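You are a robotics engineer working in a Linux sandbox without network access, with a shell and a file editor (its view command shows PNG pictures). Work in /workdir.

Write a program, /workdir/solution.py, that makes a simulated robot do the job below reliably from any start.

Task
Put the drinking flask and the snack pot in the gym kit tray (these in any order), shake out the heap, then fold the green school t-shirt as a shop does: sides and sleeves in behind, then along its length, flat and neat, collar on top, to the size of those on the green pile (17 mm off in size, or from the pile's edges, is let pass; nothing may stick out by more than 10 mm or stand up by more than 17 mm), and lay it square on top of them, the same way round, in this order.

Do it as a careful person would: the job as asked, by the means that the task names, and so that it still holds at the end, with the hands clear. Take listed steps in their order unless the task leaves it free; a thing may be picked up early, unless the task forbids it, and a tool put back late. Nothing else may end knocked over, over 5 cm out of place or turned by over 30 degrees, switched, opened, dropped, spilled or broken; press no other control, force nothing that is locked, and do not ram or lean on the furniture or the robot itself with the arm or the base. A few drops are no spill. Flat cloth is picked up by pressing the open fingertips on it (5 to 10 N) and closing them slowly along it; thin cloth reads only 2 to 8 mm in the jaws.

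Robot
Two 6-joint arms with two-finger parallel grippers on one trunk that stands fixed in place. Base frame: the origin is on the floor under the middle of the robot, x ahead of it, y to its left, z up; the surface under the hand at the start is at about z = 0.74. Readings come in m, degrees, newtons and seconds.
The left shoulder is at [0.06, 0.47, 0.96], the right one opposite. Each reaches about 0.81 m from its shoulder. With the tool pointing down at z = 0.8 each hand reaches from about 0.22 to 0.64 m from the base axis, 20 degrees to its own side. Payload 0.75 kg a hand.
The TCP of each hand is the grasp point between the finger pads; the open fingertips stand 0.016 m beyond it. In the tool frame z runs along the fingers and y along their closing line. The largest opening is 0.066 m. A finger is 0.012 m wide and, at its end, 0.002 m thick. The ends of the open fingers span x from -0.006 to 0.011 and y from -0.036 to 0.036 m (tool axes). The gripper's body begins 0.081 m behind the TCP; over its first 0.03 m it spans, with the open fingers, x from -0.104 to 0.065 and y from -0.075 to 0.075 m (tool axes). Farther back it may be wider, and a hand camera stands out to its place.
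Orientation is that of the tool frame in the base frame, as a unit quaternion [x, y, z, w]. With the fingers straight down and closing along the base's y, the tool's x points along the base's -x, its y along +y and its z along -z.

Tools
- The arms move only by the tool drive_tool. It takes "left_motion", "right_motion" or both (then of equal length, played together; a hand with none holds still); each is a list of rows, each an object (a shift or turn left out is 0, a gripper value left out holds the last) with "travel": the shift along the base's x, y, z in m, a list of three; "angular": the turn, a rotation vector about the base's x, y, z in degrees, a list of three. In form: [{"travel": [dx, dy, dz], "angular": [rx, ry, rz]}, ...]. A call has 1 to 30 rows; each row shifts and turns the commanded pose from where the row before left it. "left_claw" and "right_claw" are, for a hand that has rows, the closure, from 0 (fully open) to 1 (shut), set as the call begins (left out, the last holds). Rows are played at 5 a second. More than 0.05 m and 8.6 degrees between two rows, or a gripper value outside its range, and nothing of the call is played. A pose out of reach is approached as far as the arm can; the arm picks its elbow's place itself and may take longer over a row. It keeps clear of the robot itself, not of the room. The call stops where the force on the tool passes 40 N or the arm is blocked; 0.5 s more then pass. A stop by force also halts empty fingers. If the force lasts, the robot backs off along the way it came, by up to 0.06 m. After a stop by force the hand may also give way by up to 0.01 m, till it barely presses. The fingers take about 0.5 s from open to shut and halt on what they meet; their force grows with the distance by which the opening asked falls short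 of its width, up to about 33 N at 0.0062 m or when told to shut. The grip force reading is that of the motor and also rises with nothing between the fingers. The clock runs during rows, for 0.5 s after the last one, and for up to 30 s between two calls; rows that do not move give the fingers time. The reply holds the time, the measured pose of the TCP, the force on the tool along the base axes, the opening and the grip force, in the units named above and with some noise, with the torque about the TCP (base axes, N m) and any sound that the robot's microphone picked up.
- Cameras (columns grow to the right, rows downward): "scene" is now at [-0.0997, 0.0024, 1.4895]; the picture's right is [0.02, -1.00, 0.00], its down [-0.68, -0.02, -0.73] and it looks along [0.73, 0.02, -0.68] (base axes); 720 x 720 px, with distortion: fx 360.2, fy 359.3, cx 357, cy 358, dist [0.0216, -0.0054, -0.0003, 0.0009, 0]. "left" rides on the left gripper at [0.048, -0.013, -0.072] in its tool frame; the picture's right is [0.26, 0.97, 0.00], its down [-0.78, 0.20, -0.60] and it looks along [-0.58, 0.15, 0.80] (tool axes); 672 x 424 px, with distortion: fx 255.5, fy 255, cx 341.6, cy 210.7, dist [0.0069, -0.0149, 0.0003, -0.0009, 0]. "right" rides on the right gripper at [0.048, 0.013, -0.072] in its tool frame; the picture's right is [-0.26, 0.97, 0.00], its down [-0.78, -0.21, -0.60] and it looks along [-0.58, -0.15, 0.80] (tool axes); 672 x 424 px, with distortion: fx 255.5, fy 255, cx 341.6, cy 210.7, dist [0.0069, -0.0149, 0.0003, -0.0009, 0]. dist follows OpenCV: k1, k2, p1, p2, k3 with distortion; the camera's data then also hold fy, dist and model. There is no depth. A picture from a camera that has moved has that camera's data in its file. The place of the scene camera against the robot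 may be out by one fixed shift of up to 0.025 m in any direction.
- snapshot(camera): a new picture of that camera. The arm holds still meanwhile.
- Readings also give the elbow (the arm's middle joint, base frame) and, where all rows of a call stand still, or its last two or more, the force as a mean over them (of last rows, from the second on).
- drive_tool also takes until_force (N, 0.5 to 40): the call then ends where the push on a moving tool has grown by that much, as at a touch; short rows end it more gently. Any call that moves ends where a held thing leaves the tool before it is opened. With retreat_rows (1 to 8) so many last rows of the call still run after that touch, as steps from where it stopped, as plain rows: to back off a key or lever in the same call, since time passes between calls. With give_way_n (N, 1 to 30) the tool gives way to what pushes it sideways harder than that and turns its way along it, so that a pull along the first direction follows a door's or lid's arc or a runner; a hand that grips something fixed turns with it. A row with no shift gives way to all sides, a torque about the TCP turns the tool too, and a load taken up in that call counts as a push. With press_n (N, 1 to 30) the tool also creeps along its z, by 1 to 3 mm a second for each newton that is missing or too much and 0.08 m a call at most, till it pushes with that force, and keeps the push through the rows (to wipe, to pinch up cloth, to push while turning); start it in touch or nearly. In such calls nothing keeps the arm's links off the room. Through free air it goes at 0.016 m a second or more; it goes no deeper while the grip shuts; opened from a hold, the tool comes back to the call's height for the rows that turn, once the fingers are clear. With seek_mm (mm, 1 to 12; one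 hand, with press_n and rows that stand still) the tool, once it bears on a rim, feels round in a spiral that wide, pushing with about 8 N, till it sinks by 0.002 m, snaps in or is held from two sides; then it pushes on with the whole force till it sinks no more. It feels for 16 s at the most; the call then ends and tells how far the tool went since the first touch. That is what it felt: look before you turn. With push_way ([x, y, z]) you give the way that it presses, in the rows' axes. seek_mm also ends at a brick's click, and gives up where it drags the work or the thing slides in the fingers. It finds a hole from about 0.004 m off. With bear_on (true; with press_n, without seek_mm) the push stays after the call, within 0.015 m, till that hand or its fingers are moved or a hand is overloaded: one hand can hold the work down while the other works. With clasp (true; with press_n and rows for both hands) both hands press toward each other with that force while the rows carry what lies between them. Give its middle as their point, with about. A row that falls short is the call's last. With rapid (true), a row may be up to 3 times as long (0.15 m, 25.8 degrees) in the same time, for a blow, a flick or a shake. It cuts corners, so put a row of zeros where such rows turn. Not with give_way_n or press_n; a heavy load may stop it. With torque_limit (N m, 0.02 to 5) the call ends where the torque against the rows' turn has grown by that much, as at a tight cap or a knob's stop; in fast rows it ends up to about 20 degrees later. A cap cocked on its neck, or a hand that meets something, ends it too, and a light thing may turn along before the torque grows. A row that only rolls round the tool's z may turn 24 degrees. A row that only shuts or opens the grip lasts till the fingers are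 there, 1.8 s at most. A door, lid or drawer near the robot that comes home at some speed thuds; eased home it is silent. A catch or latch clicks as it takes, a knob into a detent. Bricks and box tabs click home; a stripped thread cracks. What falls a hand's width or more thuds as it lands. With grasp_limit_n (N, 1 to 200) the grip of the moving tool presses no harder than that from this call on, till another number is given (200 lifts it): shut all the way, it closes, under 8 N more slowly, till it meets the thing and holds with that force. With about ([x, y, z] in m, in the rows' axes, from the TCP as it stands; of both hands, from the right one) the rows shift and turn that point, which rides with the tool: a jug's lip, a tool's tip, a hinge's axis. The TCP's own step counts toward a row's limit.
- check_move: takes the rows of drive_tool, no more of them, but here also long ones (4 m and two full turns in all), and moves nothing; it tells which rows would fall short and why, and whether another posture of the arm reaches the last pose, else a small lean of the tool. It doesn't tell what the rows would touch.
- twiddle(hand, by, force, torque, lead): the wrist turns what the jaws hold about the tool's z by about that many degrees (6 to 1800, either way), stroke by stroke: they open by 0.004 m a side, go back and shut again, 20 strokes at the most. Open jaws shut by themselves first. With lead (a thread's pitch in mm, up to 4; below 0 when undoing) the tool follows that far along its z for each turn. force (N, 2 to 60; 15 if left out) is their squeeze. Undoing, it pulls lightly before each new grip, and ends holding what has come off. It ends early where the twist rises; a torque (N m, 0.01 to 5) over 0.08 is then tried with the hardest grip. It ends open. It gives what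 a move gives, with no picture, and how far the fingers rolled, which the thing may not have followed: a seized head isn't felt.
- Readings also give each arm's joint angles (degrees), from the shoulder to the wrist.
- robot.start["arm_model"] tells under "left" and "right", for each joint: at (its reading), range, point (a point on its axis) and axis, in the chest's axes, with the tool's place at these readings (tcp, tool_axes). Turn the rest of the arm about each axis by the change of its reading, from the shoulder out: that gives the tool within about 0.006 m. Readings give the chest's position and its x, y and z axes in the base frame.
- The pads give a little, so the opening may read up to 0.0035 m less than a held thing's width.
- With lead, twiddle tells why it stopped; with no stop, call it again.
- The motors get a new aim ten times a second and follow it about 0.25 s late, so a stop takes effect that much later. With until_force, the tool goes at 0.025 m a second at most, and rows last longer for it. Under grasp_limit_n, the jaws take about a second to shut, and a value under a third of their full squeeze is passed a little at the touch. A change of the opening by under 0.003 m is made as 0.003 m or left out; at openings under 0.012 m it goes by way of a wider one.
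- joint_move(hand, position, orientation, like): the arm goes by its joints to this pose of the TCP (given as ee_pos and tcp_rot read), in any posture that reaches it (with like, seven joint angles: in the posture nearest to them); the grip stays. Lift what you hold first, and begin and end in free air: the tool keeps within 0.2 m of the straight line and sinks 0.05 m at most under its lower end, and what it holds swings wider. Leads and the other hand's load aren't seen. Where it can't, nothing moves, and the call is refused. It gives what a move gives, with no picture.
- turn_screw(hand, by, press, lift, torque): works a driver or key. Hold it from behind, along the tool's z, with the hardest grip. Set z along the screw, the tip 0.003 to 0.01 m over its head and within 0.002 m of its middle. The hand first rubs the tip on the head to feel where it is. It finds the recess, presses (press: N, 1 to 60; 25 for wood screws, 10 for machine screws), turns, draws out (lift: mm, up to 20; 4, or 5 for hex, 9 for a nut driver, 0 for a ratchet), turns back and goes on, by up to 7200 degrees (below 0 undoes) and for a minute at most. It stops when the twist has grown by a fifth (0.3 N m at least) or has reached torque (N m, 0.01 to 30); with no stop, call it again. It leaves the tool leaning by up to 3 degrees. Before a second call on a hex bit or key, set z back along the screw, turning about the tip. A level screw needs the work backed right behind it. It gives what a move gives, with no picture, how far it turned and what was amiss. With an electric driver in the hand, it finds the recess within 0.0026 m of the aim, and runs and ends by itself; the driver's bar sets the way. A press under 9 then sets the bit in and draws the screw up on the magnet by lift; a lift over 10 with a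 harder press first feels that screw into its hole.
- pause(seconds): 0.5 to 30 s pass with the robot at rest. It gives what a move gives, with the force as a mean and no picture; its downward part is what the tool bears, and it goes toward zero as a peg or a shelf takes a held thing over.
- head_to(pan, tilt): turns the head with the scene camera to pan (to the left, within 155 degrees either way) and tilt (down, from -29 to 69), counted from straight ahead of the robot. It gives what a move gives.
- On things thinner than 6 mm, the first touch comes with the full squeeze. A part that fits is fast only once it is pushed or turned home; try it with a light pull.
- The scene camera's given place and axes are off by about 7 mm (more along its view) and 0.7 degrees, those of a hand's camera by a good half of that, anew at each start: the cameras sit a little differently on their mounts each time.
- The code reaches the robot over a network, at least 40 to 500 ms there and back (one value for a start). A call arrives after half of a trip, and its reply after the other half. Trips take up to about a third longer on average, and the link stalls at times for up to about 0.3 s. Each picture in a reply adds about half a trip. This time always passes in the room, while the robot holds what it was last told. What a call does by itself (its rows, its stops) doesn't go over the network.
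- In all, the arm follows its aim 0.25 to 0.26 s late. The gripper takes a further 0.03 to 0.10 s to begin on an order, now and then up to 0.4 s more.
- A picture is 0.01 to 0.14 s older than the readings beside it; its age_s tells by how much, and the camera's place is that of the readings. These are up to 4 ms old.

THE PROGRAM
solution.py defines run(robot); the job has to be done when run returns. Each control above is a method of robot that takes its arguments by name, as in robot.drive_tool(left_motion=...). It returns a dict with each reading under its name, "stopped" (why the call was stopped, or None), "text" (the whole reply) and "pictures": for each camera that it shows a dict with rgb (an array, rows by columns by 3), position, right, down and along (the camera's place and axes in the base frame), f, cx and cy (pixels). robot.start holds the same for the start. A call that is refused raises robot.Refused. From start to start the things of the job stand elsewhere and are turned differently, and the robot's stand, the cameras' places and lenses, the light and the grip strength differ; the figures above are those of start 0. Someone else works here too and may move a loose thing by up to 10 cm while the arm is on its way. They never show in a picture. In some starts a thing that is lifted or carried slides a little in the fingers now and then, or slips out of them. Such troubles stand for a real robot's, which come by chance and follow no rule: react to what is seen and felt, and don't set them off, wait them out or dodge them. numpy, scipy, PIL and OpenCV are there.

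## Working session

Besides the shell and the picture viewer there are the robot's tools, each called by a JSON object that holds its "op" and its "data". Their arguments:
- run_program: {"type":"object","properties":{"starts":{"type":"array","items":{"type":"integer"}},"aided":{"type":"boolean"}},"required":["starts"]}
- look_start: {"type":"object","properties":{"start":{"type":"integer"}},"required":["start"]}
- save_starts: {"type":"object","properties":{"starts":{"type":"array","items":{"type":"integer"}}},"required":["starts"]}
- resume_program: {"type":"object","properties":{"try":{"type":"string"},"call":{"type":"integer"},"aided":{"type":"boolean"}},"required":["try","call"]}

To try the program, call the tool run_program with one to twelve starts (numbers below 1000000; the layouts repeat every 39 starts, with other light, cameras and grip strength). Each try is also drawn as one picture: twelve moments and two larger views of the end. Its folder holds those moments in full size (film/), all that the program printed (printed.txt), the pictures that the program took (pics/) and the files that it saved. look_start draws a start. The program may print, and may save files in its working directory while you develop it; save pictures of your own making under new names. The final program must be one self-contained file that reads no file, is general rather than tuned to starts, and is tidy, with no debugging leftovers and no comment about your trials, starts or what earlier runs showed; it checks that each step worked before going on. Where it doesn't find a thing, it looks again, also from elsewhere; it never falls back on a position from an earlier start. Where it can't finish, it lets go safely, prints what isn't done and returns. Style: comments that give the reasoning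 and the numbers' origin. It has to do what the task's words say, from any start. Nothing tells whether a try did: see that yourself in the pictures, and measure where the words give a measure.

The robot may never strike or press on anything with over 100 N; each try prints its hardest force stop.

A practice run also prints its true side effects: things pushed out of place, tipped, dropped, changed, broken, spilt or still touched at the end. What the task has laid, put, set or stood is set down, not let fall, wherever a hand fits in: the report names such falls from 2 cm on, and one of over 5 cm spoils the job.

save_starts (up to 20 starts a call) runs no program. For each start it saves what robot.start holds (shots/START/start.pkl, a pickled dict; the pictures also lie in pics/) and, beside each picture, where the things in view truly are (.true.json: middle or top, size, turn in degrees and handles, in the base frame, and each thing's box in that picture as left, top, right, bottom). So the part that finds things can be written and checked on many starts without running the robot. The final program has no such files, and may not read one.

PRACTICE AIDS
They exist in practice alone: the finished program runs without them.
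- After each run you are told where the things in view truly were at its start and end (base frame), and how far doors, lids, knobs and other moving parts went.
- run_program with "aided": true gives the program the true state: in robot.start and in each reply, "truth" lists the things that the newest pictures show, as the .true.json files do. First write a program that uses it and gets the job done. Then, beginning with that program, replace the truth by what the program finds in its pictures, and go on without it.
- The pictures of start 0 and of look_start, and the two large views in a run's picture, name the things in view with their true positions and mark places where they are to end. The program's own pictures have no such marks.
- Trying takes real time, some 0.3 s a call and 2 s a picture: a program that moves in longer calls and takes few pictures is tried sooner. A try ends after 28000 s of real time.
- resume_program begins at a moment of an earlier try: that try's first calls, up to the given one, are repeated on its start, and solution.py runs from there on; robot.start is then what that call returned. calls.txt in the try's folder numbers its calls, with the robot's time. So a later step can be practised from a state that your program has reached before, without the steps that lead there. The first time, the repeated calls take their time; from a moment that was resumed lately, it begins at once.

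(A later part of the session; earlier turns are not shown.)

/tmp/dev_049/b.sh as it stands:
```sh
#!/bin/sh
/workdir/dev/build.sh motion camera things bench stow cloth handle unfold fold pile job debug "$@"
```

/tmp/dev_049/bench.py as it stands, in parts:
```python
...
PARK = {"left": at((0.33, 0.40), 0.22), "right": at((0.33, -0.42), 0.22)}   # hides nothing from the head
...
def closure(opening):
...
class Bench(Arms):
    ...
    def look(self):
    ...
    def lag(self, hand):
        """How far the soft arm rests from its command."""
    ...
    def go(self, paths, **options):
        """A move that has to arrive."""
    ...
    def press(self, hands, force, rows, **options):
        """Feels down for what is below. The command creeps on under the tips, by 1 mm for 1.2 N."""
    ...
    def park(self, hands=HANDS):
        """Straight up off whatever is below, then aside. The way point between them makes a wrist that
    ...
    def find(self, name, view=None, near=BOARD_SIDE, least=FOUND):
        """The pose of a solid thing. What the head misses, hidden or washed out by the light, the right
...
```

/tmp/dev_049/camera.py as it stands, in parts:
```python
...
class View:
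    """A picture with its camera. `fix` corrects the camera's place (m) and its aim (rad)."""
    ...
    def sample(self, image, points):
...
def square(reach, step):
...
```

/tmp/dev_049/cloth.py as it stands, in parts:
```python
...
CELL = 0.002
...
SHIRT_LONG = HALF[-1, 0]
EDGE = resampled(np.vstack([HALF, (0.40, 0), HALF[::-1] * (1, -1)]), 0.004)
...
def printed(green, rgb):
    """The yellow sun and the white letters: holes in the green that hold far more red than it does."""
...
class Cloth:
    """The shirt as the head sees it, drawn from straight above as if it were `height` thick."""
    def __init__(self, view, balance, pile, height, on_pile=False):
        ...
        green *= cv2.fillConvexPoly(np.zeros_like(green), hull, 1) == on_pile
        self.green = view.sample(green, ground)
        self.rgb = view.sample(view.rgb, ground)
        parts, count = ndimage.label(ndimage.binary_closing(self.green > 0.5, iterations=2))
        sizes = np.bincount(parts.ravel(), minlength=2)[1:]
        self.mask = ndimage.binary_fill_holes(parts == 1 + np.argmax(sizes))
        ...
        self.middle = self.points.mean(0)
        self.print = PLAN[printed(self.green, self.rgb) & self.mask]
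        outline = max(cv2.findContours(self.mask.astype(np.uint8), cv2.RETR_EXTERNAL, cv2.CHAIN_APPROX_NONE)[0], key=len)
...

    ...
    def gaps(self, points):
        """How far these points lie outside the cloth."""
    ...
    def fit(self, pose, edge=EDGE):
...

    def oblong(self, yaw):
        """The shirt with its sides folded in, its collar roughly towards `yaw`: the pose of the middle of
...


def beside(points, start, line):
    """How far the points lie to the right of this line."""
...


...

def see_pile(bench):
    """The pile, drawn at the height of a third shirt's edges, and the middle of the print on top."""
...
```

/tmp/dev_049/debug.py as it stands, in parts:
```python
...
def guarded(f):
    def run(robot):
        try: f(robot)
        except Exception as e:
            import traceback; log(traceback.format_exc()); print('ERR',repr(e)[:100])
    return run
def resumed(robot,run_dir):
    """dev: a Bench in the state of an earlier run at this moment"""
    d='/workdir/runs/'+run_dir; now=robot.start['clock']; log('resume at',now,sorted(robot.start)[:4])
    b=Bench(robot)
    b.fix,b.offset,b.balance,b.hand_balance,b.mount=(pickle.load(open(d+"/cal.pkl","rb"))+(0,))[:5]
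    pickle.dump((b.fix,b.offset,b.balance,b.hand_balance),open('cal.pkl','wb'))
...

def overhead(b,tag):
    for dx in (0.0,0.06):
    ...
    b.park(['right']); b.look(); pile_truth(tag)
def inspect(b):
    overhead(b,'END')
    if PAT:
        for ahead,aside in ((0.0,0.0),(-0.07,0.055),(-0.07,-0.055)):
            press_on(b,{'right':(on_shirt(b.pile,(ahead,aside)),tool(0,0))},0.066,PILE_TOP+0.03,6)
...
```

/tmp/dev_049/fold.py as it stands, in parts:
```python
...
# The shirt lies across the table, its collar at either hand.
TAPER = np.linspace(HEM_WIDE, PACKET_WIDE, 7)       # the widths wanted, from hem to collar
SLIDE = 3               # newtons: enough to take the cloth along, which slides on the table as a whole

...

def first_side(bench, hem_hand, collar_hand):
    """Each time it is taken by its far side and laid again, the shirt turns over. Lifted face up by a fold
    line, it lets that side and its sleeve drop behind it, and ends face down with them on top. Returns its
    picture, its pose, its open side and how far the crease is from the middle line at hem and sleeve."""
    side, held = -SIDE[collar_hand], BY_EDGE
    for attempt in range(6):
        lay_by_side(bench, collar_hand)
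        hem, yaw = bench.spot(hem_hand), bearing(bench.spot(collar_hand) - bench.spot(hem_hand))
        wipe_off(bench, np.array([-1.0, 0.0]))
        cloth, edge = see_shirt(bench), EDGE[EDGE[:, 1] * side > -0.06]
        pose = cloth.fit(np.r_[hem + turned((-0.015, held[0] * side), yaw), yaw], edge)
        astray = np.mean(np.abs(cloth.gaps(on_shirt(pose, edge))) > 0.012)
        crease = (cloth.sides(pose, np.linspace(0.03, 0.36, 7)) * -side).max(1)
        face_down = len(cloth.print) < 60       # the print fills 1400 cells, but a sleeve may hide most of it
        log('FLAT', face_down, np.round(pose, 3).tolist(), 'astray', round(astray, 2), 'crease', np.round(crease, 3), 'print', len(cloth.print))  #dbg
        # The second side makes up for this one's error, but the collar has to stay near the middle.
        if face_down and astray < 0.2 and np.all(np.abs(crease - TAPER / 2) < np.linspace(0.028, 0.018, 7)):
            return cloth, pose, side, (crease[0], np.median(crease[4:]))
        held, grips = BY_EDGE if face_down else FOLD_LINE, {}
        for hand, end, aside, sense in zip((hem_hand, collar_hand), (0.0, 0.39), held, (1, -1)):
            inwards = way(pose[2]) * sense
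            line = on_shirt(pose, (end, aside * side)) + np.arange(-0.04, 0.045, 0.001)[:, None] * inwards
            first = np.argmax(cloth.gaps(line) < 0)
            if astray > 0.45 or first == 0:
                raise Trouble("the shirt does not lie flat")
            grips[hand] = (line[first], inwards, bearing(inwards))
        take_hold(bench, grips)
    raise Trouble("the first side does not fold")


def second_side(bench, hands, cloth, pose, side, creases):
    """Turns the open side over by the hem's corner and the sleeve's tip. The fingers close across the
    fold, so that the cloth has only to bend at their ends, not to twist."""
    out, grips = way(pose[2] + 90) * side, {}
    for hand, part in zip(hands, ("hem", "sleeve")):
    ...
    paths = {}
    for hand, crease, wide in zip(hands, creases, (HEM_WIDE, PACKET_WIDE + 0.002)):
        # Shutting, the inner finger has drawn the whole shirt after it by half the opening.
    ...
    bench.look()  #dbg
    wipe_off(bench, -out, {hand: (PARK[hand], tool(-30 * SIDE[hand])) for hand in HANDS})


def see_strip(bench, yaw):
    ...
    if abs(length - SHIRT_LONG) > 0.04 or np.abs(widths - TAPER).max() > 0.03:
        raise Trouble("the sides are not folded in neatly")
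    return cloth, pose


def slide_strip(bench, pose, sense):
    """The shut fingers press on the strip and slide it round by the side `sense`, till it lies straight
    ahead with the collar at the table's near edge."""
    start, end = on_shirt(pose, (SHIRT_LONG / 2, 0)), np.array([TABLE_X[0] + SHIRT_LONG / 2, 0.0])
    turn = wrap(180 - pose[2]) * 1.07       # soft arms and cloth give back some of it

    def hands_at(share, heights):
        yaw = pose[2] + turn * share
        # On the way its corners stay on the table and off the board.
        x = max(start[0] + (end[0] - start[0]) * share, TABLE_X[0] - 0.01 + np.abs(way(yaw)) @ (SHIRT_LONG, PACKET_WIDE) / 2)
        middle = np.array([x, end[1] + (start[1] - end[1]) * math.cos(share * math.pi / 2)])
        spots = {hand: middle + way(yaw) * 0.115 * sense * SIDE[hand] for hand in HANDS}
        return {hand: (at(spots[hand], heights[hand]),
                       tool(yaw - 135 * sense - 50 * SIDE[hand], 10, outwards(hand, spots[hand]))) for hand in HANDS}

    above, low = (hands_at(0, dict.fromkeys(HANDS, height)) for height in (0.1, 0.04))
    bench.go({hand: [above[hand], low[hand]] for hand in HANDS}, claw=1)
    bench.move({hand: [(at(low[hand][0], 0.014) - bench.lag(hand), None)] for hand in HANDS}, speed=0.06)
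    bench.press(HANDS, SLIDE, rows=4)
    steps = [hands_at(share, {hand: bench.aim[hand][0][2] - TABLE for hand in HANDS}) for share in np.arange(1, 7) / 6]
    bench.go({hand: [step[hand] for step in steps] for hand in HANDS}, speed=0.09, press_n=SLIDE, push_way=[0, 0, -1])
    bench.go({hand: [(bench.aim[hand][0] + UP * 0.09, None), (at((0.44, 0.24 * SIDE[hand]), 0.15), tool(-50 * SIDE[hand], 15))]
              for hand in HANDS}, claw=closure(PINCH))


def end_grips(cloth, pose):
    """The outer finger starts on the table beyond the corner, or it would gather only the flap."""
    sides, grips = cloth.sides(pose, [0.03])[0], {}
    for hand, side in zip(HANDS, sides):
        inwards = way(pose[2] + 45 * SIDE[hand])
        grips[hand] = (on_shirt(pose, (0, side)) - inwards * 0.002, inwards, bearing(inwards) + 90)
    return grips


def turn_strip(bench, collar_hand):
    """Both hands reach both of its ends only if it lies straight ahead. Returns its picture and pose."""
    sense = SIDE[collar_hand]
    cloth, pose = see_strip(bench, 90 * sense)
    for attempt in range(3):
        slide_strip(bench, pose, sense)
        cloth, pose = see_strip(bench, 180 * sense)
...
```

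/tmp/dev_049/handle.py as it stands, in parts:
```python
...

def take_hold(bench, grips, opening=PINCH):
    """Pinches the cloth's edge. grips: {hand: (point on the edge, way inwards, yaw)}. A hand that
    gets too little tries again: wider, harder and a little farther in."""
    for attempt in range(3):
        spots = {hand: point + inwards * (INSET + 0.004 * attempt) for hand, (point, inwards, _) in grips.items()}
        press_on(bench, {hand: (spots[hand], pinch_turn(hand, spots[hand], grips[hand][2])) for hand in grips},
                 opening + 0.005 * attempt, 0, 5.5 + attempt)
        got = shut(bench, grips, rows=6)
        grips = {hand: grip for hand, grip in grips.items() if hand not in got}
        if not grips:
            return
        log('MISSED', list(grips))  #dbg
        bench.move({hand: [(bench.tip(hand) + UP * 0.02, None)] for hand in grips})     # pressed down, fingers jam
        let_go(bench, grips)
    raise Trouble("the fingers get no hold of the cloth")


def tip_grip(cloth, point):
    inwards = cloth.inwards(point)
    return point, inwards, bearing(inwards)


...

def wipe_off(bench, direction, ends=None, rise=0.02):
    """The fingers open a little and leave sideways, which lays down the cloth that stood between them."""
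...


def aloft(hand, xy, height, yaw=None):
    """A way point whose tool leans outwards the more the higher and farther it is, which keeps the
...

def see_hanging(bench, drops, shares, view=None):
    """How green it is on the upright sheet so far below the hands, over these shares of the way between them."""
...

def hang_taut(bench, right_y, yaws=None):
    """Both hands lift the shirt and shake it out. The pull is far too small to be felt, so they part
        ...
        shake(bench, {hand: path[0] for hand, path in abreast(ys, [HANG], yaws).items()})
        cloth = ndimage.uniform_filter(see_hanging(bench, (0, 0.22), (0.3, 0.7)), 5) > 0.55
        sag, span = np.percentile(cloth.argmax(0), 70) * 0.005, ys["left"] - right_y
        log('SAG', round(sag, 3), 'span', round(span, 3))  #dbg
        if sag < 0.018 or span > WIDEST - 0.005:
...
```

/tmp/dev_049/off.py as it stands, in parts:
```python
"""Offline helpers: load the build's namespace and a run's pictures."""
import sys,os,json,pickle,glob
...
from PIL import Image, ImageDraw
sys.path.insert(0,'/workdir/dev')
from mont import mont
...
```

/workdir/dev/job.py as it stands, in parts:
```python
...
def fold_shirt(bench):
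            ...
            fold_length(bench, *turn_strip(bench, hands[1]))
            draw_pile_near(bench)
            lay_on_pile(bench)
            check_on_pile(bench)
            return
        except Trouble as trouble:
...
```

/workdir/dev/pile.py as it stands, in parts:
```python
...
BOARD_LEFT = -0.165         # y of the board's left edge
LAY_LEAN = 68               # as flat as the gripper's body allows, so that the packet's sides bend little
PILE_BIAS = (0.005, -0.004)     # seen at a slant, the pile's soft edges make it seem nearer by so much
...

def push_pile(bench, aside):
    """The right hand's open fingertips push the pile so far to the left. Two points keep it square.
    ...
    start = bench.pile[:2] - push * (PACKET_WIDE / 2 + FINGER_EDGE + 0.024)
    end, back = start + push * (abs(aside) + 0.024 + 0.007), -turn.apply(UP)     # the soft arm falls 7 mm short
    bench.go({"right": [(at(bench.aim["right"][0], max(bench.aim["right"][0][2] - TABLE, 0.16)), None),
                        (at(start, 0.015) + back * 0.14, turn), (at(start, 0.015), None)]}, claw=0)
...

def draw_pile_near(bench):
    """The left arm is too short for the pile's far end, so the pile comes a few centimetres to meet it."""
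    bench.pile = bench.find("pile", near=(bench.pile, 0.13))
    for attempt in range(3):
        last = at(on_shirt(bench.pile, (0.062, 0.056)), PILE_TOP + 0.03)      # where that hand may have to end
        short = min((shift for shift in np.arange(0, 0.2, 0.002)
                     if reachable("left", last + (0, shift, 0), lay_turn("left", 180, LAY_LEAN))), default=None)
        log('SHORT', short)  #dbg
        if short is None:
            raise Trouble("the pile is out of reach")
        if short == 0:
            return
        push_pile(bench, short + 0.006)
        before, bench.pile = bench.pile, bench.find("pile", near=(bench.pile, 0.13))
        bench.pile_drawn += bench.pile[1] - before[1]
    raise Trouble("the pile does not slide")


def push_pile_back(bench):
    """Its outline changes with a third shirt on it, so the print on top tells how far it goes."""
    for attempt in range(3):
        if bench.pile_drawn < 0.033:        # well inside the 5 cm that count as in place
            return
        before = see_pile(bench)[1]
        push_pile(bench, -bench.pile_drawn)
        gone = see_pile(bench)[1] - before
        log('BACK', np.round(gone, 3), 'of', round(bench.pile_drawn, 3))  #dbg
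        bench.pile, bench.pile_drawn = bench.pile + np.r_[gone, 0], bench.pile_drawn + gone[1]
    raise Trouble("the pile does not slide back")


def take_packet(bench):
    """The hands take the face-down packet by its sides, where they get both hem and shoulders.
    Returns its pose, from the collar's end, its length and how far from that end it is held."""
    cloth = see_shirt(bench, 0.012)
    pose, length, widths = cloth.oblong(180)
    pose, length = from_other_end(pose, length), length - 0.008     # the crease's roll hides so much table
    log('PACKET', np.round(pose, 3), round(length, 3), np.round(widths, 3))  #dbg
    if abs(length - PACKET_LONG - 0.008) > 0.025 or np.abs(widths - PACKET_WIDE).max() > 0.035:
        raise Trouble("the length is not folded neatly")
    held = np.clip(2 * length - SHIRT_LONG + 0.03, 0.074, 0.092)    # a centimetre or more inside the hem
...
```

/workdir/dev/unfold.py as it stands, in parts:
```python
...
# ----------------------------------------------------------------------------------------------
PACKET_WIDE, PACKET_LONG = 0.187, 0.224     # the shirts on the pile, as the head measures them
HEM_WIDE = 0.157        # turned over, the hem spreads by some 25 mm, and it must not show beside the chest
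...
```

```bash
cd /workdir; cat > /tmp/t/sun.py <<'EOF'
import sys,re,glob,os; sys.path.insert(0,'/workdir/dev')
from off import *
ns=load('motion','camera','things','bench','stow','cloth')
globals().update({k:ns[k] for k in ns if not k.startswith('__')})
out=[];ims=[];L=[]
for s in list(range(78))+[83]:
    st=pickle.load(open(f'/workdir/shots/{s}/start.pkl','rb'))
    v=View(st['pictures']['scene']); bal=table_grey(v)
    pose,q=locate(v,bal,'pile',(0.38,-0.31),0.15)
    c=at(on_shirt(pose,(-0.013,0)),PILE_TOP)
    g=c+np.c_[square(0.06,0.002),np.zeros(61*61)]
    w=v.sample(likeness(v,bal,*YELLOW),g[None])[0]
    m=w@g/max(w.sum(),1e-6)
    out.append((s,round(q,2),int(w.sum()),*np.round(in_shirt(pose,m)*1000,1)))
    if q>0.45 and not 450<w.sum()<700 or s in (44,64):
        im=v.sample(v.rgb,g.reshape(61,61,3)); im=np.hstack([im,np.repeat((w.reshape(61,61,1)*255).astype(np.uint8),3,2)])
        ims.append(Image.fromarray(im).resize((366,183),0)); L.append(str(s))
print(out)
if ims: mont(ims[:24],4,'/tmp/p.png',L[:24])
EOF
python3 /tmp/t/sun.py
```

```text
[(0, np.float64(0.59), 526, np.float64(-11.4), np.float64(-3.3)), (1, np.float64(0.58), 518, np.float64(-11.5), np.float64(1.9)), (2, np.float64(0.59), 436, np.float64(-10.7), np.float64(-1.7)), (3, np.float64(0.61), 538, np.float64(-10.9), np.float64(-1.2)), (4, np.float64(0.55), 574, np.float64(-11.4), np.float64(3.4)), (5, np.float64(0.58), 540, np.float64(-11.3), np.float64(-1.9)), (6, np.float64(0.58), 485, np.float64(-11.0), np.float64(-1.0)), (7, np.float64(0.61), 509, np.float64(-10.5), np.float64(-0.9)), (8, np.float64(0.58), 499, np.float64(-10.8), np.float64(-1.3)), (9, np.float64(0.58), 541, np.float64(-11.1), np.float64(-1.9)), (10, np.float64(0.57), 499, np.float64(-9.5), np.float64(-2.7)), (11, np.float64(0.55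), 511, np.float64(-12.2), np.float64(0.3)), (12, np.float64(0.53), 517, np.float64(-10.0), np.float64(-2.1)), (13, np.float64(0.61), 495, np.float64(-12.0), np.float64(1.8)), (14, np.float64(0.62), 537, np.float64(-11.2), np.float64(1.6)), (15, np.float64(0.51), 559, np.float64(-9.7), np.float64(-2.9)), (16, np.float64(0.64), 206, np.float64(-8.2), np.float64(-2.5)), (17, np.float64(0.57), 496, np.float64(-10.4), np.float64(2.6)), (18, np.float64(0.62), 298, np.float64(-9.4), np.float64(0.7)), (19, np.float64(0.62), 500, np.float64(-10.5), np.float64(-0.5)), (20, np.float64(0.64), 525, np.float64(-12.3), np.float64(1.2)), (21, np.float64(0.66), 498, np.float64(-12.7), np.float64(1.0)), (22, np.float64(0.62), 69, np.float64(-5.0), np.float64(-8.2)), (23, np.float64(0.52), 546, np.float64(-10.1), np.float64(-3.5)), (24, np.float64(0.61), 509, np.float64(-13.2), np.float64(0.8)), (25, np.float64(0.61), 508, np.float64(-11.1), np.float64(-1.8)), (26, np.float64(0.61), 533, np.float64(-12.1), np.float64(-0.7)), (27, np.float64(0.6), 502, np.float64(-12.0), np.float64(1.1)), (28, np.float64(0.57), 531, np.float64(-10.9), np.float64(-2.7)), (29, np.float64(0.55), 508, np.float64(-14.1), np.float64(1.4)), (30, np.float64(0.6), 516, np.float64(-12.8), np.float64(0.9)), (31, np.float64(0.58), 475, np.float64(-11.7), np.float64(0.5)), (32, np.float64(0.53), 549, np.float64(-10.3), np.float64(-3.3)), (33, np.float64(0.58), 491, np.float64(-10.0), np.float64(-2.2)), (34, np.float64(0.63), 498, np.float64(-11.5), np.float64(1.4)), (35, np.float64(0.56), 516, np.float64(-11.9), np.float64(-1.8)), (36, np.float64(0.55), 534, np.float64(-12.2), np.float64(-1.4)), (37, np.float64(0.64), 479, np.float64(-11.8), np.float64(0.9)), (38, np.float64(0.61), 466, np.float64(-10.0), np.float64(-1.5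)), (39, np.float64(0.6), 515, np.float64(-10.7), np.float64(-1.6)), (40, np.float64(0.62), 508, np.float64(-10.4), np.float64(-1.9)), (41, np.float64(0.59), 540, np.float64(-9.9), np.float64(-2.6)), (42, np.float64(0.58), 509, np.float64(-9.5), np.float64(-1.4)), (43, np.float64(0.59), 530, np.float64(-14.7), np.float64(1.5)), (44, np.float64(0.39), 0, np.float64(-382.3), np.float64(312.5)), (45, np.float64(0.6), 526, np.float64(-12.0), np.float64(-1.6)), (46, np.float64(0.61), 484, np.float64(-11.0), np.float64(-1.6)), (47, np.float64(0.61), 540, np.float64(-10.8), np.float64(-0.8)), (48, np.float64(0.63), 448, np.float64(-12.1), np.float64(0.4)), (49, np.float64(0.59), 510, np.float64(-10.1), np.float64(1.8)), (50, np.float64(0.58), 428, np.float64(-10.5), np.float64(1.4)), (51, np.float64(0.59), 504, np.float64(-12.1), np.float64(1.5)), (52, np.float64(0.59), 501, np.float64(-13.7), np.float64(1.3)), (53, np.float64(0.68), 500, np.float64(-11.8), np.float64(1.2)), (54, np.float64(0.54), 524, np.float64(-9.9), np.float64(-2.6)), (55, np.float64(0.6), 514, np.float64(-12.0), np.float64(-1.3)), (56, np.float64(0.55), 488, np.float64(-9.4), np.float64(-3.1)), (57, np.float64(0.63), 487, np.float64(-10.9), np.float64(-1.2)), (58, np.float64(0.55), 487, np.float64(-12.2), np.float64(0.9)), (59, np.float64(0.57), 504, np.float64(-11.6), np.float64(-0.5)), (60, np.float64(0.66), 497, np.float64(-10.8), np.float64(0.9)), (61, np.float64(0.55), 531, np.float64(-10.7), np.float64(-3.0)), (62, np.float64(0.57), 575, np.float64(-11.7), np.float64(-2.8)), (63, np.float64(0.67), 520, np.float64(-10.6), np.float64(0.6)), (64, np.float64(0.55), 0, np.float64(-362.7), np.float64(295.1)), (65, np.float64(0.56), 481, np.float64(-10.3), np.float64(-1.8)), (66, np.float64(0.51), 553, np.float64(-10.1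), np.float64(5.7)), (67, np.float64(0.59), 509, np.float64(-10.9), np.float64(-1.8)), (68, np.float64(0.54), 546, np.float64(-9.8), np.float64(-3.6)), (69, np.float64(0.59), 527, np.float64(-11.4), np.float64(-1.8)), (70, np.float64(0.6), 526, np.float64(-11.1), np.float64(-1.3)), (71, np.float64(0.57), 523, np.float64(-11.5), np.float64(-1.1)), (72, np.float64(0.57), 528, np.float64(-12.5), np.float64(-1.7)), (73, np.float64(0.6), 490, np.float64(-12.4), np.float64(1.5)), (74, np.float64(0.58), 525, np.float64(-11.4), np.float64(-1.3)), (75, np.float64(0.59), 495, np.float64(-11.7), np.float64(0.6)), (76, np.float64(0.51), 224, np.float64(-5.4), np.float64(-4.8)), (77, np.float64(0.6), 360, np.float64(-9.1), np.float64(0.7)), (83, np.float64(0.55), 532, np.float64(-12.1), np.float64(-1.9))]
```

View /tmp/p.png

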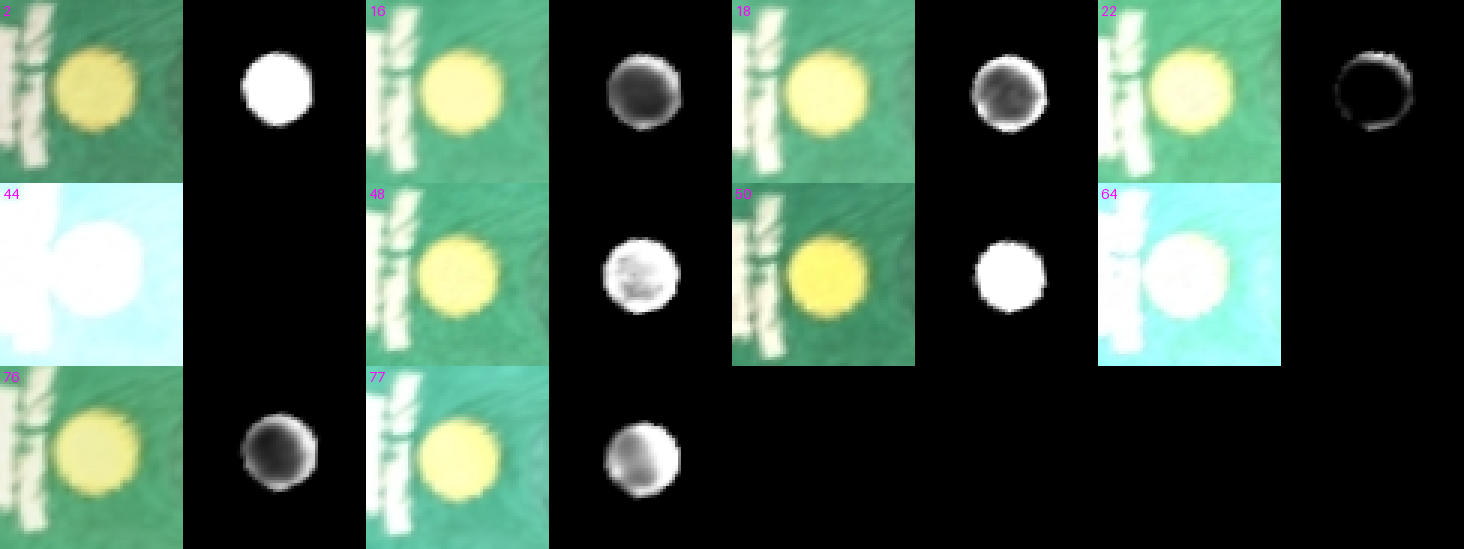

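```bash
cd /workdir; cat > /tmp/t/e50.py <<'EOF'
exec(open('/tmp/t/ed.py').read())
# ---- cloth.py
between('cloth.py','    def oblong(self, yaw):','def beside(','''    def rear(self, pose):
        """Where along the pose's line the cloth begins. A corner that stands up seems to lie farther off,
        so the middle one of five measures counts."""
        along, aside = in_shirt(pose, self.points).T
        return np.median([np.min(along[np.abs(aside - band) < 0.01], initial=along.mean())
                          for band in np.linspace(-0.06, 0.06, 5)]) - CELL / 2

    def oblong(self, yaw):
        """The shirt with its sides folded in, its collar roughly towards `yaw`: the pose of the middle of
        its straight end, its length, and its widths from that end to the collar."""
        pose = np.r_[self.middle, yaw]
        for _ in range(3):
            first, last = self.rear(pose), np.percentile(in_shirt(pose, self.points)[:, 0], 99.9)
            stations = np.linspace(first + 0.04, last - 0.04, 7)
            sides = self.sides(pose, stations)
            slope, aside = np.polyfit(stations - first, sides.mean(1), 1)
            pose = np.r_[on_shirt(pose, (first, aside)), pose[2] + math.degrees(slope)]
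        return pose, last - first, sides[:, 1] - sides[:, 0]


''')
sub('cloth.py','''        self.green = view.sample(green, ground)
        self.rgb = view.sample(view.rgb, ground)
        parts, count = ndimage.label(ndimage.binary_closing(self.green > 0.5, iterations=2))
''','''        self.view, green = view, view.sample(green, ground)
        parts, count = ndimage.label(ndimage.binary_closing(green > 0.5, iterations=2))
''')
sub('cloth.py','printed(self.green, self.rgb)','printed(green, view.sample(view.rgb, ground))')
between('cloth.py','def see_pile(bench):',None,'''def see_sun(view, near, height):
    """The middle of the sun on the chest, within 4 cm of `near`. Strong light bleaches its yellow, so it
    is known as a disc, 52 mm across, that holds more red than the cloth beside and beyond it."""
    def patch(reach):
        ahead, aside = np.arange(-0.024 - reach, 0.0365 + reach, 0.001), np.arange(-0.036 - reach, 0.0365 + reach, 0.001)
        return np.stack(np.meshgrid(ahead, aside, indexing="ij"), -1)

    disc, around = ramp(-np.linalg.norm(patch(0), axis=2), -0.028, -0.024), patch(0.04) + near
    red = view.sample(view.rgb, np.dstack([around, np.full(around.shape[:2], TABLE + height)]))[..., 0]
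    fits = cv2.matchTemplate(red.astype(np.float32), disc.astype(np.float32), cv2.TM_CCOEFF_NORMED)
    log('  sun', round(float(fits.max()), 2))  #dbg
    if fits.max() < 0.55:
        raise Trouble("the print on the chest does not show")
    return near - 0.04 + np.array(np.unravel_index(fits.argmax(), fits.shape)) * 0.001


def see_pile(bench, height):
    """The top of the pile, if it is so high, and the pose of its print: the sun's middle, and the
    bearing square to the letters. That tells of the top shirt alone, where the outline mixes them all."""
    top = Cloth(bench.look(), bench.balance, bench.pile, height, on_pile=True)
    if len(top.print) < 400:        # of 1450 cells
        raise Trouble("no print shows on top of the pile")
    sun = see_sun(top.view, top.print.mean(0) + way(bench.pile[2]) * 0.033, height)
    letters = top.print[np.linalg.norm(top.print - sun, axis=1) > 0.032]
    if len(letters) < 200:
        raise Trouble("the letters on top of the pile are hidden")
    return top, np.r_[sun, wrap(bearing(np.linalg.eigh(np.cov(letters.T))[1][:, 0]), 180)]
''')
# ---- handle.py
between('handle.py','def take_hold(bench','def tip_grip','''def take_hold(bench, grips, opening=PINCH):
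    """Pinches the cloth's edge. grips: {hand: (point on the edge, way inwards, the tool's turn or just its
    yaw)}. A hand that gets too little tries again: wider, harder and a little farther in."""
    for attempt in range(3):
        poses = {}
        for hand, (point, inwards, turn) in grips.items():
            spot = point + inwards * (INSET + 0.004 * attempt)
            poses[hand] = (spot, turn if isinstance(turn, Rotation) else pinch_turn(hand, spot, turn))
        press_on(bench, poses, opening + 0.005 * attempt, 0, 5.5 + attempt)
        got = shut(bench, grips, rows=6)
        grips = {hand: grip for hand, grip in grips.items() if hand not in got}
        if not grips:
            return
        log('MISSED', list(grips))  #dbg
        bench.move({hand: [(bench.tip(hand) + UP * 0.02, None)] for hand in grips})     # pressed down, fingers jam
        let_go(bench, grips)
    raise Trouble("the fingers get no hold of the cloth")


''')
between('handle.py','def wipe_off','def aloft','''def wipe_off(bench, ways, ends, rise=0.02):
    """The fingers open a little and leave sideways, which lays down the cloth that stood between them."""
    let_go(bench, HANDS, 0.016)
    bench.go({hand: [(bench.aim[hand][0] + np.r_[ways[hand] * 0.025, height], None) for height in (rise, 0.08)] + [ends[hand]]
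              for hand in HANDS})


''')
between('handle.py','def see_hanging','def hang_taut','''def see_sag(bench):
    """How far the middle of the cloth's upper edge hangs below the hands."""
    view = bench.look()
    share, drop = np.meshgrid(np.linspace(0.3, 0.7, 50), np.arange(0, 0.22, 0.005))
    sheet = bench.tip("right") + (bench.tip("left") - bench.tip("right")) * share[..., None] - UP * drop[..., None]
    cloth = ndimage.uniform_filter(view.sample(likeness(view, bench.balance, *GREEN), sheet), 5) > 0.55
    return np.percentile(cloth.argmax(0), 70) * 0.005


''')
sub('handle.py','''        cloth = ndimage.uniform_filter(see_hanging(bench, (0, 0.22), (0.3, 0.7)), 5) > 0.55
        sag, span = np.percentile(cloth.argmax(0), 70) * 0.005, ys["left"] - right_y
''','''        sag, span = see_sag(bench), ys["left"] - right_y
''')
# ---- unfold.py
between('unfold.py','PACKET_WIDE, PACKET_LONG','BY_EDGE','''PACKET_WIDE, PACKET_LONG = 0.189, 0.229     # the shirts on the pile
FOLD_LINE = (0.077, 0.100)      # from the middle line to the pinches for a side fold, at hem and shoulder
''')
# ---- fold.py
sub('fold.py','''TAPER = np.linspace(HEM_WIDE, PACKET_WIDE, 7)       # the widths wanted, from hem to collar
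''','''# The widths wanted, from hem to collar. The hem must not show beside the chest, which spreads by 5 mm.
TAPER = np.linspace(PACKET_WIDE - 0.023, PACKET_WIDE - 0.005, 7)
STRIP_AT = np.array([0.47, 0.035])      # the middle of the strip, once it lies straight ahead
''')
between('fold.py','def first_side','def second_side','''def first_side(bench, hem_hand, collar_hand):
    """Each time it is taken by its far side and laid again, the shirt turns over. Lifted face up by a fold
    line, it lets that side and its sleeve drop behind it, and ends face down with them on top. Returns its
    picture, its pose, its open side and how far the crease is from the middle line at hem and sleeve."""
    side, held = -SIDE[collar_hand], BY_EDGE
    for attempt in range(5):        # each pinch twists front against back a little, so more would not help
        lay_by_side(bench, collar_hand)
        hem, yaw = bench.spot(hem_hand), bearing(bench.spot(collar_hand) - bench.spot(hem_hand))
        wipe_off(bench, dict.fromkeys(HANDS, way(180)), {hand: aloft(hand, ASIDE[hand], 0.15) for hand in HANDS})
        cloth, edge = see_shirt(bench), EDGE[EDGE[:, 1] * side > -0.06]
        pose = cloth.fit(np.r_[hem + turned((-0.015, held[0] * side), yaw), yaw], edge)
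        astray = np.mean(np.abs(cloth.gaps(on_shirt(pose, edge))) > 0.012)
        crease = (cloth.sides(pose, np.linspace(0.03, 0.36, 7)) * -side).max(1)
        face_down = len(cloth.print) < 60       # the print fills 1400 cells, but a sleeve may hide most of it
        log('FLAT', face_down, np.round(pose, 3).tolist(), 'astray', round(astray, 2), 'crease', np.round(crease, 3), 'print', len(cloth.print))  #dbg
        # The second side makes up for this one's error, but the collar has to stay near the middle.
        if face_down and astray < 0.3 and np.all(np.abs(crease - TAPER / 2) < np.linspace(0.024, 0.018, 7)):
            return cloth, pose, side, (crease[0], np.median(crease[4:]))
        if face_down and attempt > 2:
            break
        held, grips = BY_EDGE if face_down else FOLD_LINE, {}
        for hand, end, aside, sense in zip((hem_hand, collar_hand), (0.0, 0.39), held, (1, -1)):
            inwards, steps = way(pose[2]) * sense, np.arange(-0.04, 0.045, 0.001)
            line = on_shirt(pose, (end, aside * side)) + steps[:, None] * inwards
            first = np.argmax(cloth.gaps(line) < 0)
            log('  edge', round(steps[first], 3))  #dbg
            if astray > 0.45 or abs(steps[first]) > 0.03:
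                raise Trouble("the shirt does not lie flat")
            grips[hand] = (line[first], inwards, bearing(inwards))
        take_hold(bench, grips)
    raise Trouble("the first side does not fold")


''')
sub('fold.py','(HEM_WIDE, PACKET_WIDE + 0.002)','TAPER[[0, -1]]')
sub('fold.py','wipe_off(bench, -out, {','wipe_off(bench, dict.fromkeys(HANDS, -out), {')
between('fold.py','def slide_strip',None,'''def slide_strip(bench, pose, sense):
    """The shut fingers press on the strip and slide it round by the side `sense`, till it lies straight
    ahead with the collar towards the robot."""
    start, turn = on_shirt(pose, (SHIRT_LONG / 2, 0)), wrap(180 - pose[2]) * 1.05       # soft arms give some back

    def hands_at(share, heights):
        # Going ahead first and aside last, its corners stay on the table and off the board.
        ahead, aside = math.sin(share * math.pi / 2), 1 - math.cos(share * math.pi / 2)
        middle, yaw = start + (STRIP_AT - start) * (ahead, aside), pose[2] + turn * share
        spots = {hand: middle + way(yaw) * (0.02 + 0.115 * sense * SIDE[hand]) for hand in HANDS}
        return {hand: (at(spots[hand], heights[hand]),
                       tool(yaw - 135 * sense - 50 * SIDE[hand], 10, outwards(hand, spots[hand]))) for hand in HANDS}

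    above, low = (hands_at(0, dict.fromkeys(HANDS, height)) for height in (0.1, 0.04))
    bench.go({hand: [above[hand], low[hand]] for hand in HANDS}, claw=1)
    bench.move({hand: [(at(low[hand][0], 0.012) - bench.lag(hand), None)] for hand in HANDS}, speed=0.06)
    bench.press(HANDS, SLIDE, rows=8)
    steps = [hands_at(share, {hand: bench.aim[hand][0][2] - TABLE for hand in HANDS}) for share in np.arange(1, 7) / 6]
    bench.go({hand: [step[hand] for step in steps] for hand in HANDS}, speed=0.09, press_n=SLIDE, push_way=[0, 0, -1])
    bench.go({hand: [(bench.aim[hand][0] + UP * 0.09, None), (at((0.38, 0.03 + 0.25 * SIDE[hand]), 0.15), tool(-70 * SIDE[hand], 15))]
              for hand in HANDS}, claw=closure(PINCH))


def corner_turn(hand, yaw, lean, swing=135):
    """The tool's turn at a near corner of cloth that stretches away towards `yaw`. It closes along the
    corner's bisector and leans in from the side, which keeps the two grippers' bodies apart. `swing`
    runs down to 40 degrees as the cloth is turned over."""
    return tool(yaw - swing * SIDE[hand], lean, yaw - max(swing * 2 / 3, 38) * SIDE[hand])


def corner_grips(cloth, frame, ahead):
    """For the near corners, which lie so far ahead in `frame`. The outer finger starts on the table beyond
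    the corner, so that it gathers all layers."""
    sides = cloth.sides(frame, [ahead + 0.03])[0, ::-1]
    return {hand: (on_shirt(frame, (ahead, side)), way(frame[2] - 45 * SIDE[hand]), corner_turn(hand, frame[2], 13))
            for hand, side in zip(HANDS, sides)}


def turn_strip(bench, collar_hand):
    """Both hands reach both of its ends only if it lies straight ahead. Returns its pose and the grips
    for its shoulders."""
    sense = SIDE[collar_hand]
    cloth, pose, length = see_strip(bench, 90 * sense)
    for attempt in range(3):
        slide_strip(bench, pose, sense)
        cloth, pose, length = see_strip(bench, 180 * sense)
        grips = corner_grips(cloth, from_other_end(pose, length), 0.021)    # the shoulders slope by that much
        if (abs(wrap(pose[2] - 180)) < 9 and abs(cloth.middle[1] - STRIP_AT[1]) < 0.025
                and all(in_reach(hand, point + inwards * INSET) for hand, (point, inwards, _) in grips.items())):
            return pose, grips
    raise Trouble("the shirt does not slide into place")


def fold_length(bench, pose, grips):
    """The shoulders go over onto the hem like a page, which leaves the chest on top and all else under it."""
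    take_hold(bench, grips, 0.05)
    yaw, half = wrap(pose[2] - 180), np.linalg.norm(grips["left"][0] - grips["right"][0]) / 2 - 0.011

    def follow(frame, stations, speed):
        """Stations are (ahead, height, lean, swing)."""
        carry(bench, {hand: [(at(on_shirt(frame, (ahead, half * SIDE[hand])), height), corner_turn(hand, yaw, lean, swing))
                             for ahead, height, lean, swing in stations] for hand in HANDS}, speed=speed)

    # Drawn towards the robot first, the strip lies taut, and its hem well within reach.
    held = np.r_[(bench.spot("left") + bench.spot("right")) / 2, yaw]
    follow(held, [(0, 0.02, 18, 135), (min(0.27 - held[0], 0), 0.06, 25, 130)], 0.1)
    cloth = see_shirt(bench, 0.008)
    drawn = cloth.rear(pose)
    hem = np.r_[on_shirt(pose, (drawn, cloth.sides(pose, drawn + np.array([0.03, 0.06])).mean())), yaw]
    log('HEM', np.round(hem, 3), 'half', round(half, 3))  #dbg
    # The chest is the longer half by 5 cm, of which the neck and the cloth beyond the grips make up 2.
    # The shoulders come down steeply, as they would drag the lower half along once they lay on it.
    # Their last centimetre does just that, which smooths the chest.
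    follow(hem, [(-0.3, 0.125, 35, 115), (-0.17, 0.16, 40, 90), (-0.055, 0.135, 46, 62), (-0.002, 0.07, 46, 45),
                 (0.02, 0.03, 46, 40), (0.03, 0.025, 46, 38)], 0.22)
    wipe_off(bench, {hand: way(yaw + 40 * SIDE[hand]) for hand in HANDS},
             {hand: (PARK[hand], tool(-20 * SIDE[hand])) for hand in HANDS}, rise=0.008)


''')
sub('fold.py','''        raise Trouble("the sides are not folded in neatly")
    return cloth, pose
''','''        raise Trouble("the sides are not folded in neatly")
    return cloth, pose, length
''')
# ---- pile.py
between('pile.py','LAY_LEAN =','def push_pile(','''MEETING = -0.213            # y of the pile's middle at which both hands work on it, clear of the tray
CHEST = 0.025               # the height of the folded shirt's chest over what it lies on


''')
sub('pile.py','''    end, back = start + push * (abs(aside) + 0.024 + 0.007), -turn.apply(UP)     # the soft arm falls 7 mm short
''','''    end, back = start + push * (abs(aside) + 0.024), -turn.apply(UP)
''')
between('pile.py','def draw_pile_near',None,'''def draw_pile_near(bench):
    """The left arm is too short for the pile, so the pile comes some way to meet it."""
    bench.pile = bench.find("pile", near=(bench.pile, 0.13))
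    for attempt in range(4):
        if -0.015 < bench.pile[1] - MEETING < 0.02:
            return
        push_pile(bench, MEETING - bench.pile[1])
        before, bench.pile = bench.pile, bench.find("pile", near=(bench.pile, 0.13))
        bench.pile_drawn += bench.pile[1] - before[1]
    raise Trouble("the pile does not slide")


def push_pile_back(bench):
    """Its outline changes with a third shirt on it, so the print on top tells how far it goes."""
    for attempt in range(4):
        if bench.pile_drawn < 0.025:        # half of the 5 cm that count as in place
            return
        before = see_pile(bench, PILE_TOP + CHEST)[1]
        push_pile(bench, -bench.pile_drawn)
        gone = see_pile(bench, PILE_TOP + CHEST)[1] - before
        log('BACK', np.round(gone, 3), 'of', round(bench.pile_drawn, 3))  #dbg
        bench.pile, bench.pile_drawn = bench.pile + gone, bench.pile_drawn + gone[1]
    raise Trouble("the pile does not slide back")


def see_packet(bench):
    """Checks the folded shirt. Returns its picture, the pose of its crease, its length, and how far to
    the left of its middle line the sun lies."""
    cloth = see_shirt(bench, 0.012)
    pose, length, widths = cloth.oblong(0)
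    sun = in_shirt(pose, see_sun(cloth.view, on_shirt(pose, (length - 0.112, 0)), CHEST))
    log('PACKET', np.round(pose, 3), round(length, 3), np.round(widths, 3), 'sun', np.round(sun - (length, 0), 3), len(cloth.print))  #dbg
    # Its rounded sides make it seem 6 mm wider than it is.
    if abs(length - PACKET_LONG) > 0.025 or np.abs(widths - 0.006 - PACKET_WIDE).max() > 0.025 or abs(sun[1]) > 0.025:
        raise Trouble("the length is not folded neatly")
    return cloth, pose, length, sun[1]


def grips_pose(bench):
    """Midway between the hands, and the bearing square to them."""
    left, right = bench.spot("left"), bench.spot("right")
    return np.r_[(left + right) / 2, bearing(left - right) - 90]


def lay_on_pile(bench):
    """Both hands draw the folded shirt onto the pile by the corners of its crease, where all layers are
    joined. Its open end trails, so no flap can fall out. Returns the pose that its print should have."""
    see_packet(bench)
    draw_pile_near(bench)
    cloth, pose, length, aside = see_packet(bench)
    below = see_pile(bench, PILE_TOP)[1]
    # With sun over sun the collars agree. Any error in length is shared between the two ends.
    goal = np.r_[on_shirt(below, ((length - PACKET_LONG) / 2, aside)), below[2]]
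    take_hold(bench, corner_grips(cloth, pose, 0.007), 0.054)
    start, half = grips_pose(bench), bench.span() / 2 + 0.004
    skew = start[2] - pose[2]
    end = np.r_[on_shirt(goal, (0.153 - length, in_shirt(pose, start)[1] - aside)), goal[2] + skew]    # 0.153: sun to neck, and the pinch
    log('END', 'below', np.round(below, 3), 'goal', np.round(goal, 3), 'end', np.round(end, 3), 'half', round(half, 3), 'skew', round(skew, 1))  #dbg

    def follow(stations, speed, lags=dict.fromkeys(HANDS, 0)):
        """Stations are (middle, yaw, height)."""
        carry(bench, {hand: [(at(xy + way(yaw + 90) * half * SIDE[hand], height) - lags[hand], corner_turn(hand, yaw, 22))
                             for xy, yaw, height in stations] for hand in HANDS}, speed=speed)

    # It swings round its open end to beyond the pile, and comes over the far edge askew to miss the tray.
    over, askew = PILE_TOP + 0.045, 42 - end[2]
    follow([(start[:2], start[2], 0.04), (start[:2] + (0.015, -0.07), start[2] + 22, over),
            (on_shirt(end, (0.18, -0.01)), 42, over), (on_shirt(end, (0.12, -0.015)), end[2] + askew * 0.57, over - 0.005),
            (on_shirt(end, (0.065, -0.008)), end[2] + askew * 0.18, over - 0.012),
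            (on_shirt(end, (0.025, -0.005)), end[2], PILE_TOP + 0.024)], 0.09)
    for attempt in range(4):
        # The camera's error is the same for both suns. Cloth can be drawn, but hardly pushed.
        sun = see_sun(bench.look(), on_shirt(goal, (0.01, 0)), PILE_TOP + CHEST)
        held, (ahead, left) = grips_pose(bench), -in_shirt(goal, sun)
        turn = end[2] - held[2]
        log('STEER', round(ahead, 4), round(left, 4), round(turn, 1))  #dbg
        if ahead > -0.004 and abs(left) < 0.004 and abs(turn) < 1.5 or attempt == 3:
            break
        middle = sun + turned(held[:2] - sun, turn) + turned((min(ahead, 0.002), left), goal[2])
        follow([(middle, end[2], PILE_TOP + 0.017)], 0.05, {hand: bench.lag(hand) for hand in HANDS})
    let_go(bench, HANDS, 0.022)
    bench.go({hand: [(bench.aim[hand][0] + np.r_[way(end[2] + 135 * SIDE[hand]) * 0.035, rise], None) for rise in (0.008, 0.08)]
              for hand in HANDS}, speed=0.1)
    bench.go({"left": [(at((0.38, 0.1), 0.13), tool(-90, 35))], "right": [(PARK["right"] + (0, -0.1, 0), tool(0))]}, claw=0); bench.picture("left")  #dbg
    bench.park()
    return goal


def check_on_pile(bench, goal):
    """Print up, square, and nothing hanging over. The pile's own foot seems to stick out by 2 to 3 cm
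    on the two sides that face the head."""
    top, found = see_pile(bench, PILE_TOP + CHEST)
    outline = in_shirt(bench.pile, top.outline)
    beyond = np.r_[outline.max(0), -outline.min(0)] - np.tile((PACKET_LONG, PACKET_WIDE), 2) / 2 - (0, 0.02, 0.03, 0)
    log('CHECK', 'print', len(top.print), np.round(in_shirt(goal, found), 3), round(found[2] - goal[2], 1), 'beyond', np.round(beyond, 3)); pile_truth('LAID')  #dbg
    if np.abs(in_shirt(goal, found)).max() > 0.02 or abs(found[2] - goal[2]) > 12 or beyond.max() > 0.025:
        raise Trouble("the shirt does not lie square on the pile")
''')
sub('job.py','''            draw_pile_near(bench)
            lay_on_pile(bench)
            check_on_pile(bench)
''','''            check_on_pile(bench, lay_on_pile(bench))
''')
between('debug.py','def overhead',None,'''def inspect(b):
    b.go({'right':[(at(b.pile[:2]+(-0.01,-0.013),0.27),tool(0,-22)),(None,None),(None,None)]},claw=0); b.picture('right')
    b.park(['right']); b.look(); pile_truth('END')
''')
open('/workdir/dev/e1.py','w').write('''
def run(robot):
    b=resumed(robot,'028_start46')
    b.park()
    fold_length(b,*turn_strip(b,'left'))
    check_on_pile(b,lay_on_pile(b))
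    push_pile_back(b)
    inspect(b)
run=guarded(run)
''')
EOF
python3 /tmp/t/e50.py && dev/b.sh m1 && cat /tmp/t/dry.py && grep -n "see_hanging\|HEM_WIDE\|side_turn\|\.green\|cloth.rgb\|PILE_BIAS" dev/{cloth,handle,unfold,fold,pile,job,debug}.py; grep -n "" runs/028_start46/calls.txt | sed -n 88,104p; grep -E "STRIP|slide_strip|pic" runs/028_start46/log.txt | tail -22 | cut -c1-150
```

```text
import sys; sys.path[:0]=['/workdir/dev','/workdir']; sys.dont_write_bytecode=True
import solution,fake,cam,pickle
from solution import *
solution._LOG=open('/tmp/t/dry.log','w')
def cal(s): s.balance=table_grey(s.look()); s.hand_balance=table_grey(View(s.picture('right')))
solution.Bench.calibrate=cal
F=fake.Fake(); b=Bench(F); b.calibrate(); b.park()
def synth(poly):
    c=Cloth.__new__(Cloth); m=np.zeros(PLAN.shape[:2],np.uint8); cv2.fillPoly(m,[np.round(to_plan(poly))[:,::-1].astype(np.int32)],1)
    c.mask=m>0; c.points=PLAN[c.mask]; c.middle=c.points.mean(0); c.area=c.mask.sum()*CELL**2
    c.outside=(ndimage.distance_transform_edt(~c.mask)-ndimage.distance_transform_edt(c.mask))*CELL
    o=max(cv2.findContours(m,cv2.RETR_EXTERNAL,cv2.CHAIN_APPROX_NONE)[0],key=len); c.outline=resampled(from_plan(o[:,0,::-1]),CELL); return c
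def S(poly): return lambda h=0: synth(poly)
88:88 151.0 s drive_tool
89:89 151.9 s drive_tool
90:90 153.5 s drive_tool
91:91 155.3 s drive_tool
92:92 158.9 s drive_tool
93:93 159.0 s snapshot
94:94 160.2 s drive_tool
95:95 163.1 s drive_tool
96:96 163.1 s snapshot
97:97 166.2 s drive_tool
98:98 167.4 s drive_tool
99:99 168.8 s drive_tool
100:100 173.6 s drive_tool
101:101 176.6 s drive_tool
102:102 176.6 s snapshot
103:103 179.2 s drive_tool
104:104 180.4 s drive_tool
[1274|166.2] slide_strip  L [0.382 0.207 0.784] e=[2 2 4] l=9 F=[ 0 -1  3] w=0.0 R [ 0.373 -0.028  0.782] e=[-1 -3  2] l=10 F=[1 1 3] w=0.0
[1279|167.4] slide_strip  L [0.381 0.205 0.751] e=[2 2 1] l=9 F=[ 1 -1  4] w=0.0 R [ 0.373 -0.028  0.753] e=[-3 -6  0] l=10 F=[-3 -5  4] w=0.0
[1333|173.6] slide_strip  L [ 0.316 -0.007  0.744] e=[5 6 0] l=11 F=[-5 11  6] w=0.0 R [0.538 0.007 0.747] e=[-1 -6  5] l=25 F=[0 0 5] w=0.0
[1345|176.6] slide_strip  L [0.442 0.239 0.88 ] e=[  2  -1 -10] l=15 F=[10 -5 -3] w=40.1 R [ 0.435 -0.241  0.887] e=[-5 -1 -3] l=14 F=[10  6 -1] w=40.
  pic 122_scene.png [[0.627, 0.03, 0.758], [0.615, -0.049, 0.756], [0.299, 0.048, 0.753], [0.299, -0.043, 0.758]] [0.21, 0.007, 0.742] open 0.54 top 0
STRIP [  0.622   0.    178.847] 0.407 [0.184 0.192 0.194 0.19  0.188 0.188 0.186]
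  pic 129_scene.png [[0.51, 0.026, 0.876], [0.498, -0.052, 0.881], [0.331, 0.054, 0.753], [0.33, -0.037, 0.758]] [0.241, 0.014, 0.742] open 0.36 top 0
  pic 131_scene.png [[0.306, 0.04, 0.781], [0.313, -0.053, 0.789], [0.329, 0.052, 0.75], [0.325, -0.038, 0.751]] [0.24, 0.014, 0.742] open 0.3 top 0.7
  pic 134_scene.png [[0.287, 0.05, 0.754], [0.28, -0.056, 0.759], [0.329, 0.053, 0.751], [0.325, -0.038, 0.753]] [0.239, 0.014, 0.742] open 0.3 top 0.
  pic 139_left.png
  pic 140_right.png
  pic 141_scene.png [[0.292, 0.077, 0.744], [0.285, -0.071, 0.762], [0.324, 0.05, 0.75], [0.322, -0.037, 0.755]] [0.241, 0.01, 0.742] open 0.3 top 0.7
  pic 143_scene.png [[0.368, 0.079, 0.994], [0.356, -0.077, 1.014], [0.372, 0.021, 0.916], [0.384, 0.005, 0.908]] [0.319, 0.008, 0.994] open 0.1 top 1
  pic 145_scene.png [[0.255, -0.219, 1.009], [0.254, -0.372, 1.032], [0.262, -0.276, 0.929], [0.275, -0.292, 0.92]] [0.213, -0.293, 1.003] open 0.11 t
  pic 147_scene.png [[0.379, -0.217, 0.897], [0.373, -0.373, 0.918], [0.343, -0.277, 0.823], [0.339, -0.293, 0.809]] [0.351, -0.29, 0.917] open 0.21 t
  pic 149_scene.png [[0.423, -0.213, 0.814], [0.418, -0.373, 0.838], [0.357, -0.277, 0.797], [0.345, -0.293, 0.792]] [0.459, -0.284, 0.8] open 0.29 to
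  pic 150_left.png
  pic 151_right.png
  pic 154_scene.png [[0.427, -0.205, 0.798], [0.418, -0.373, 0.838], [0.356, -0.277, 0.797], [0.344, -0.293, 0.792]] [0.46, -0.288, 0.789] open 0.29 t
  pic 158_scene.png [[0.427, -0.205, 0.798], [0.438, -0.396, 0.797], [0.356, -0.277, 0.797], [0.344, -0.293, 0.792]] [0.461, -0.288, 0.789] open 0.31 
  pic 160_scene.png [[0.427, -0.205, 0.798], [0.438, -0.396, 0.797], [0.356, -0.277, 0.797], [0.344, -0.293, 0.792]] [0.461, -0.288, 0.789] open 0.31 
  pic 161_left.png
```

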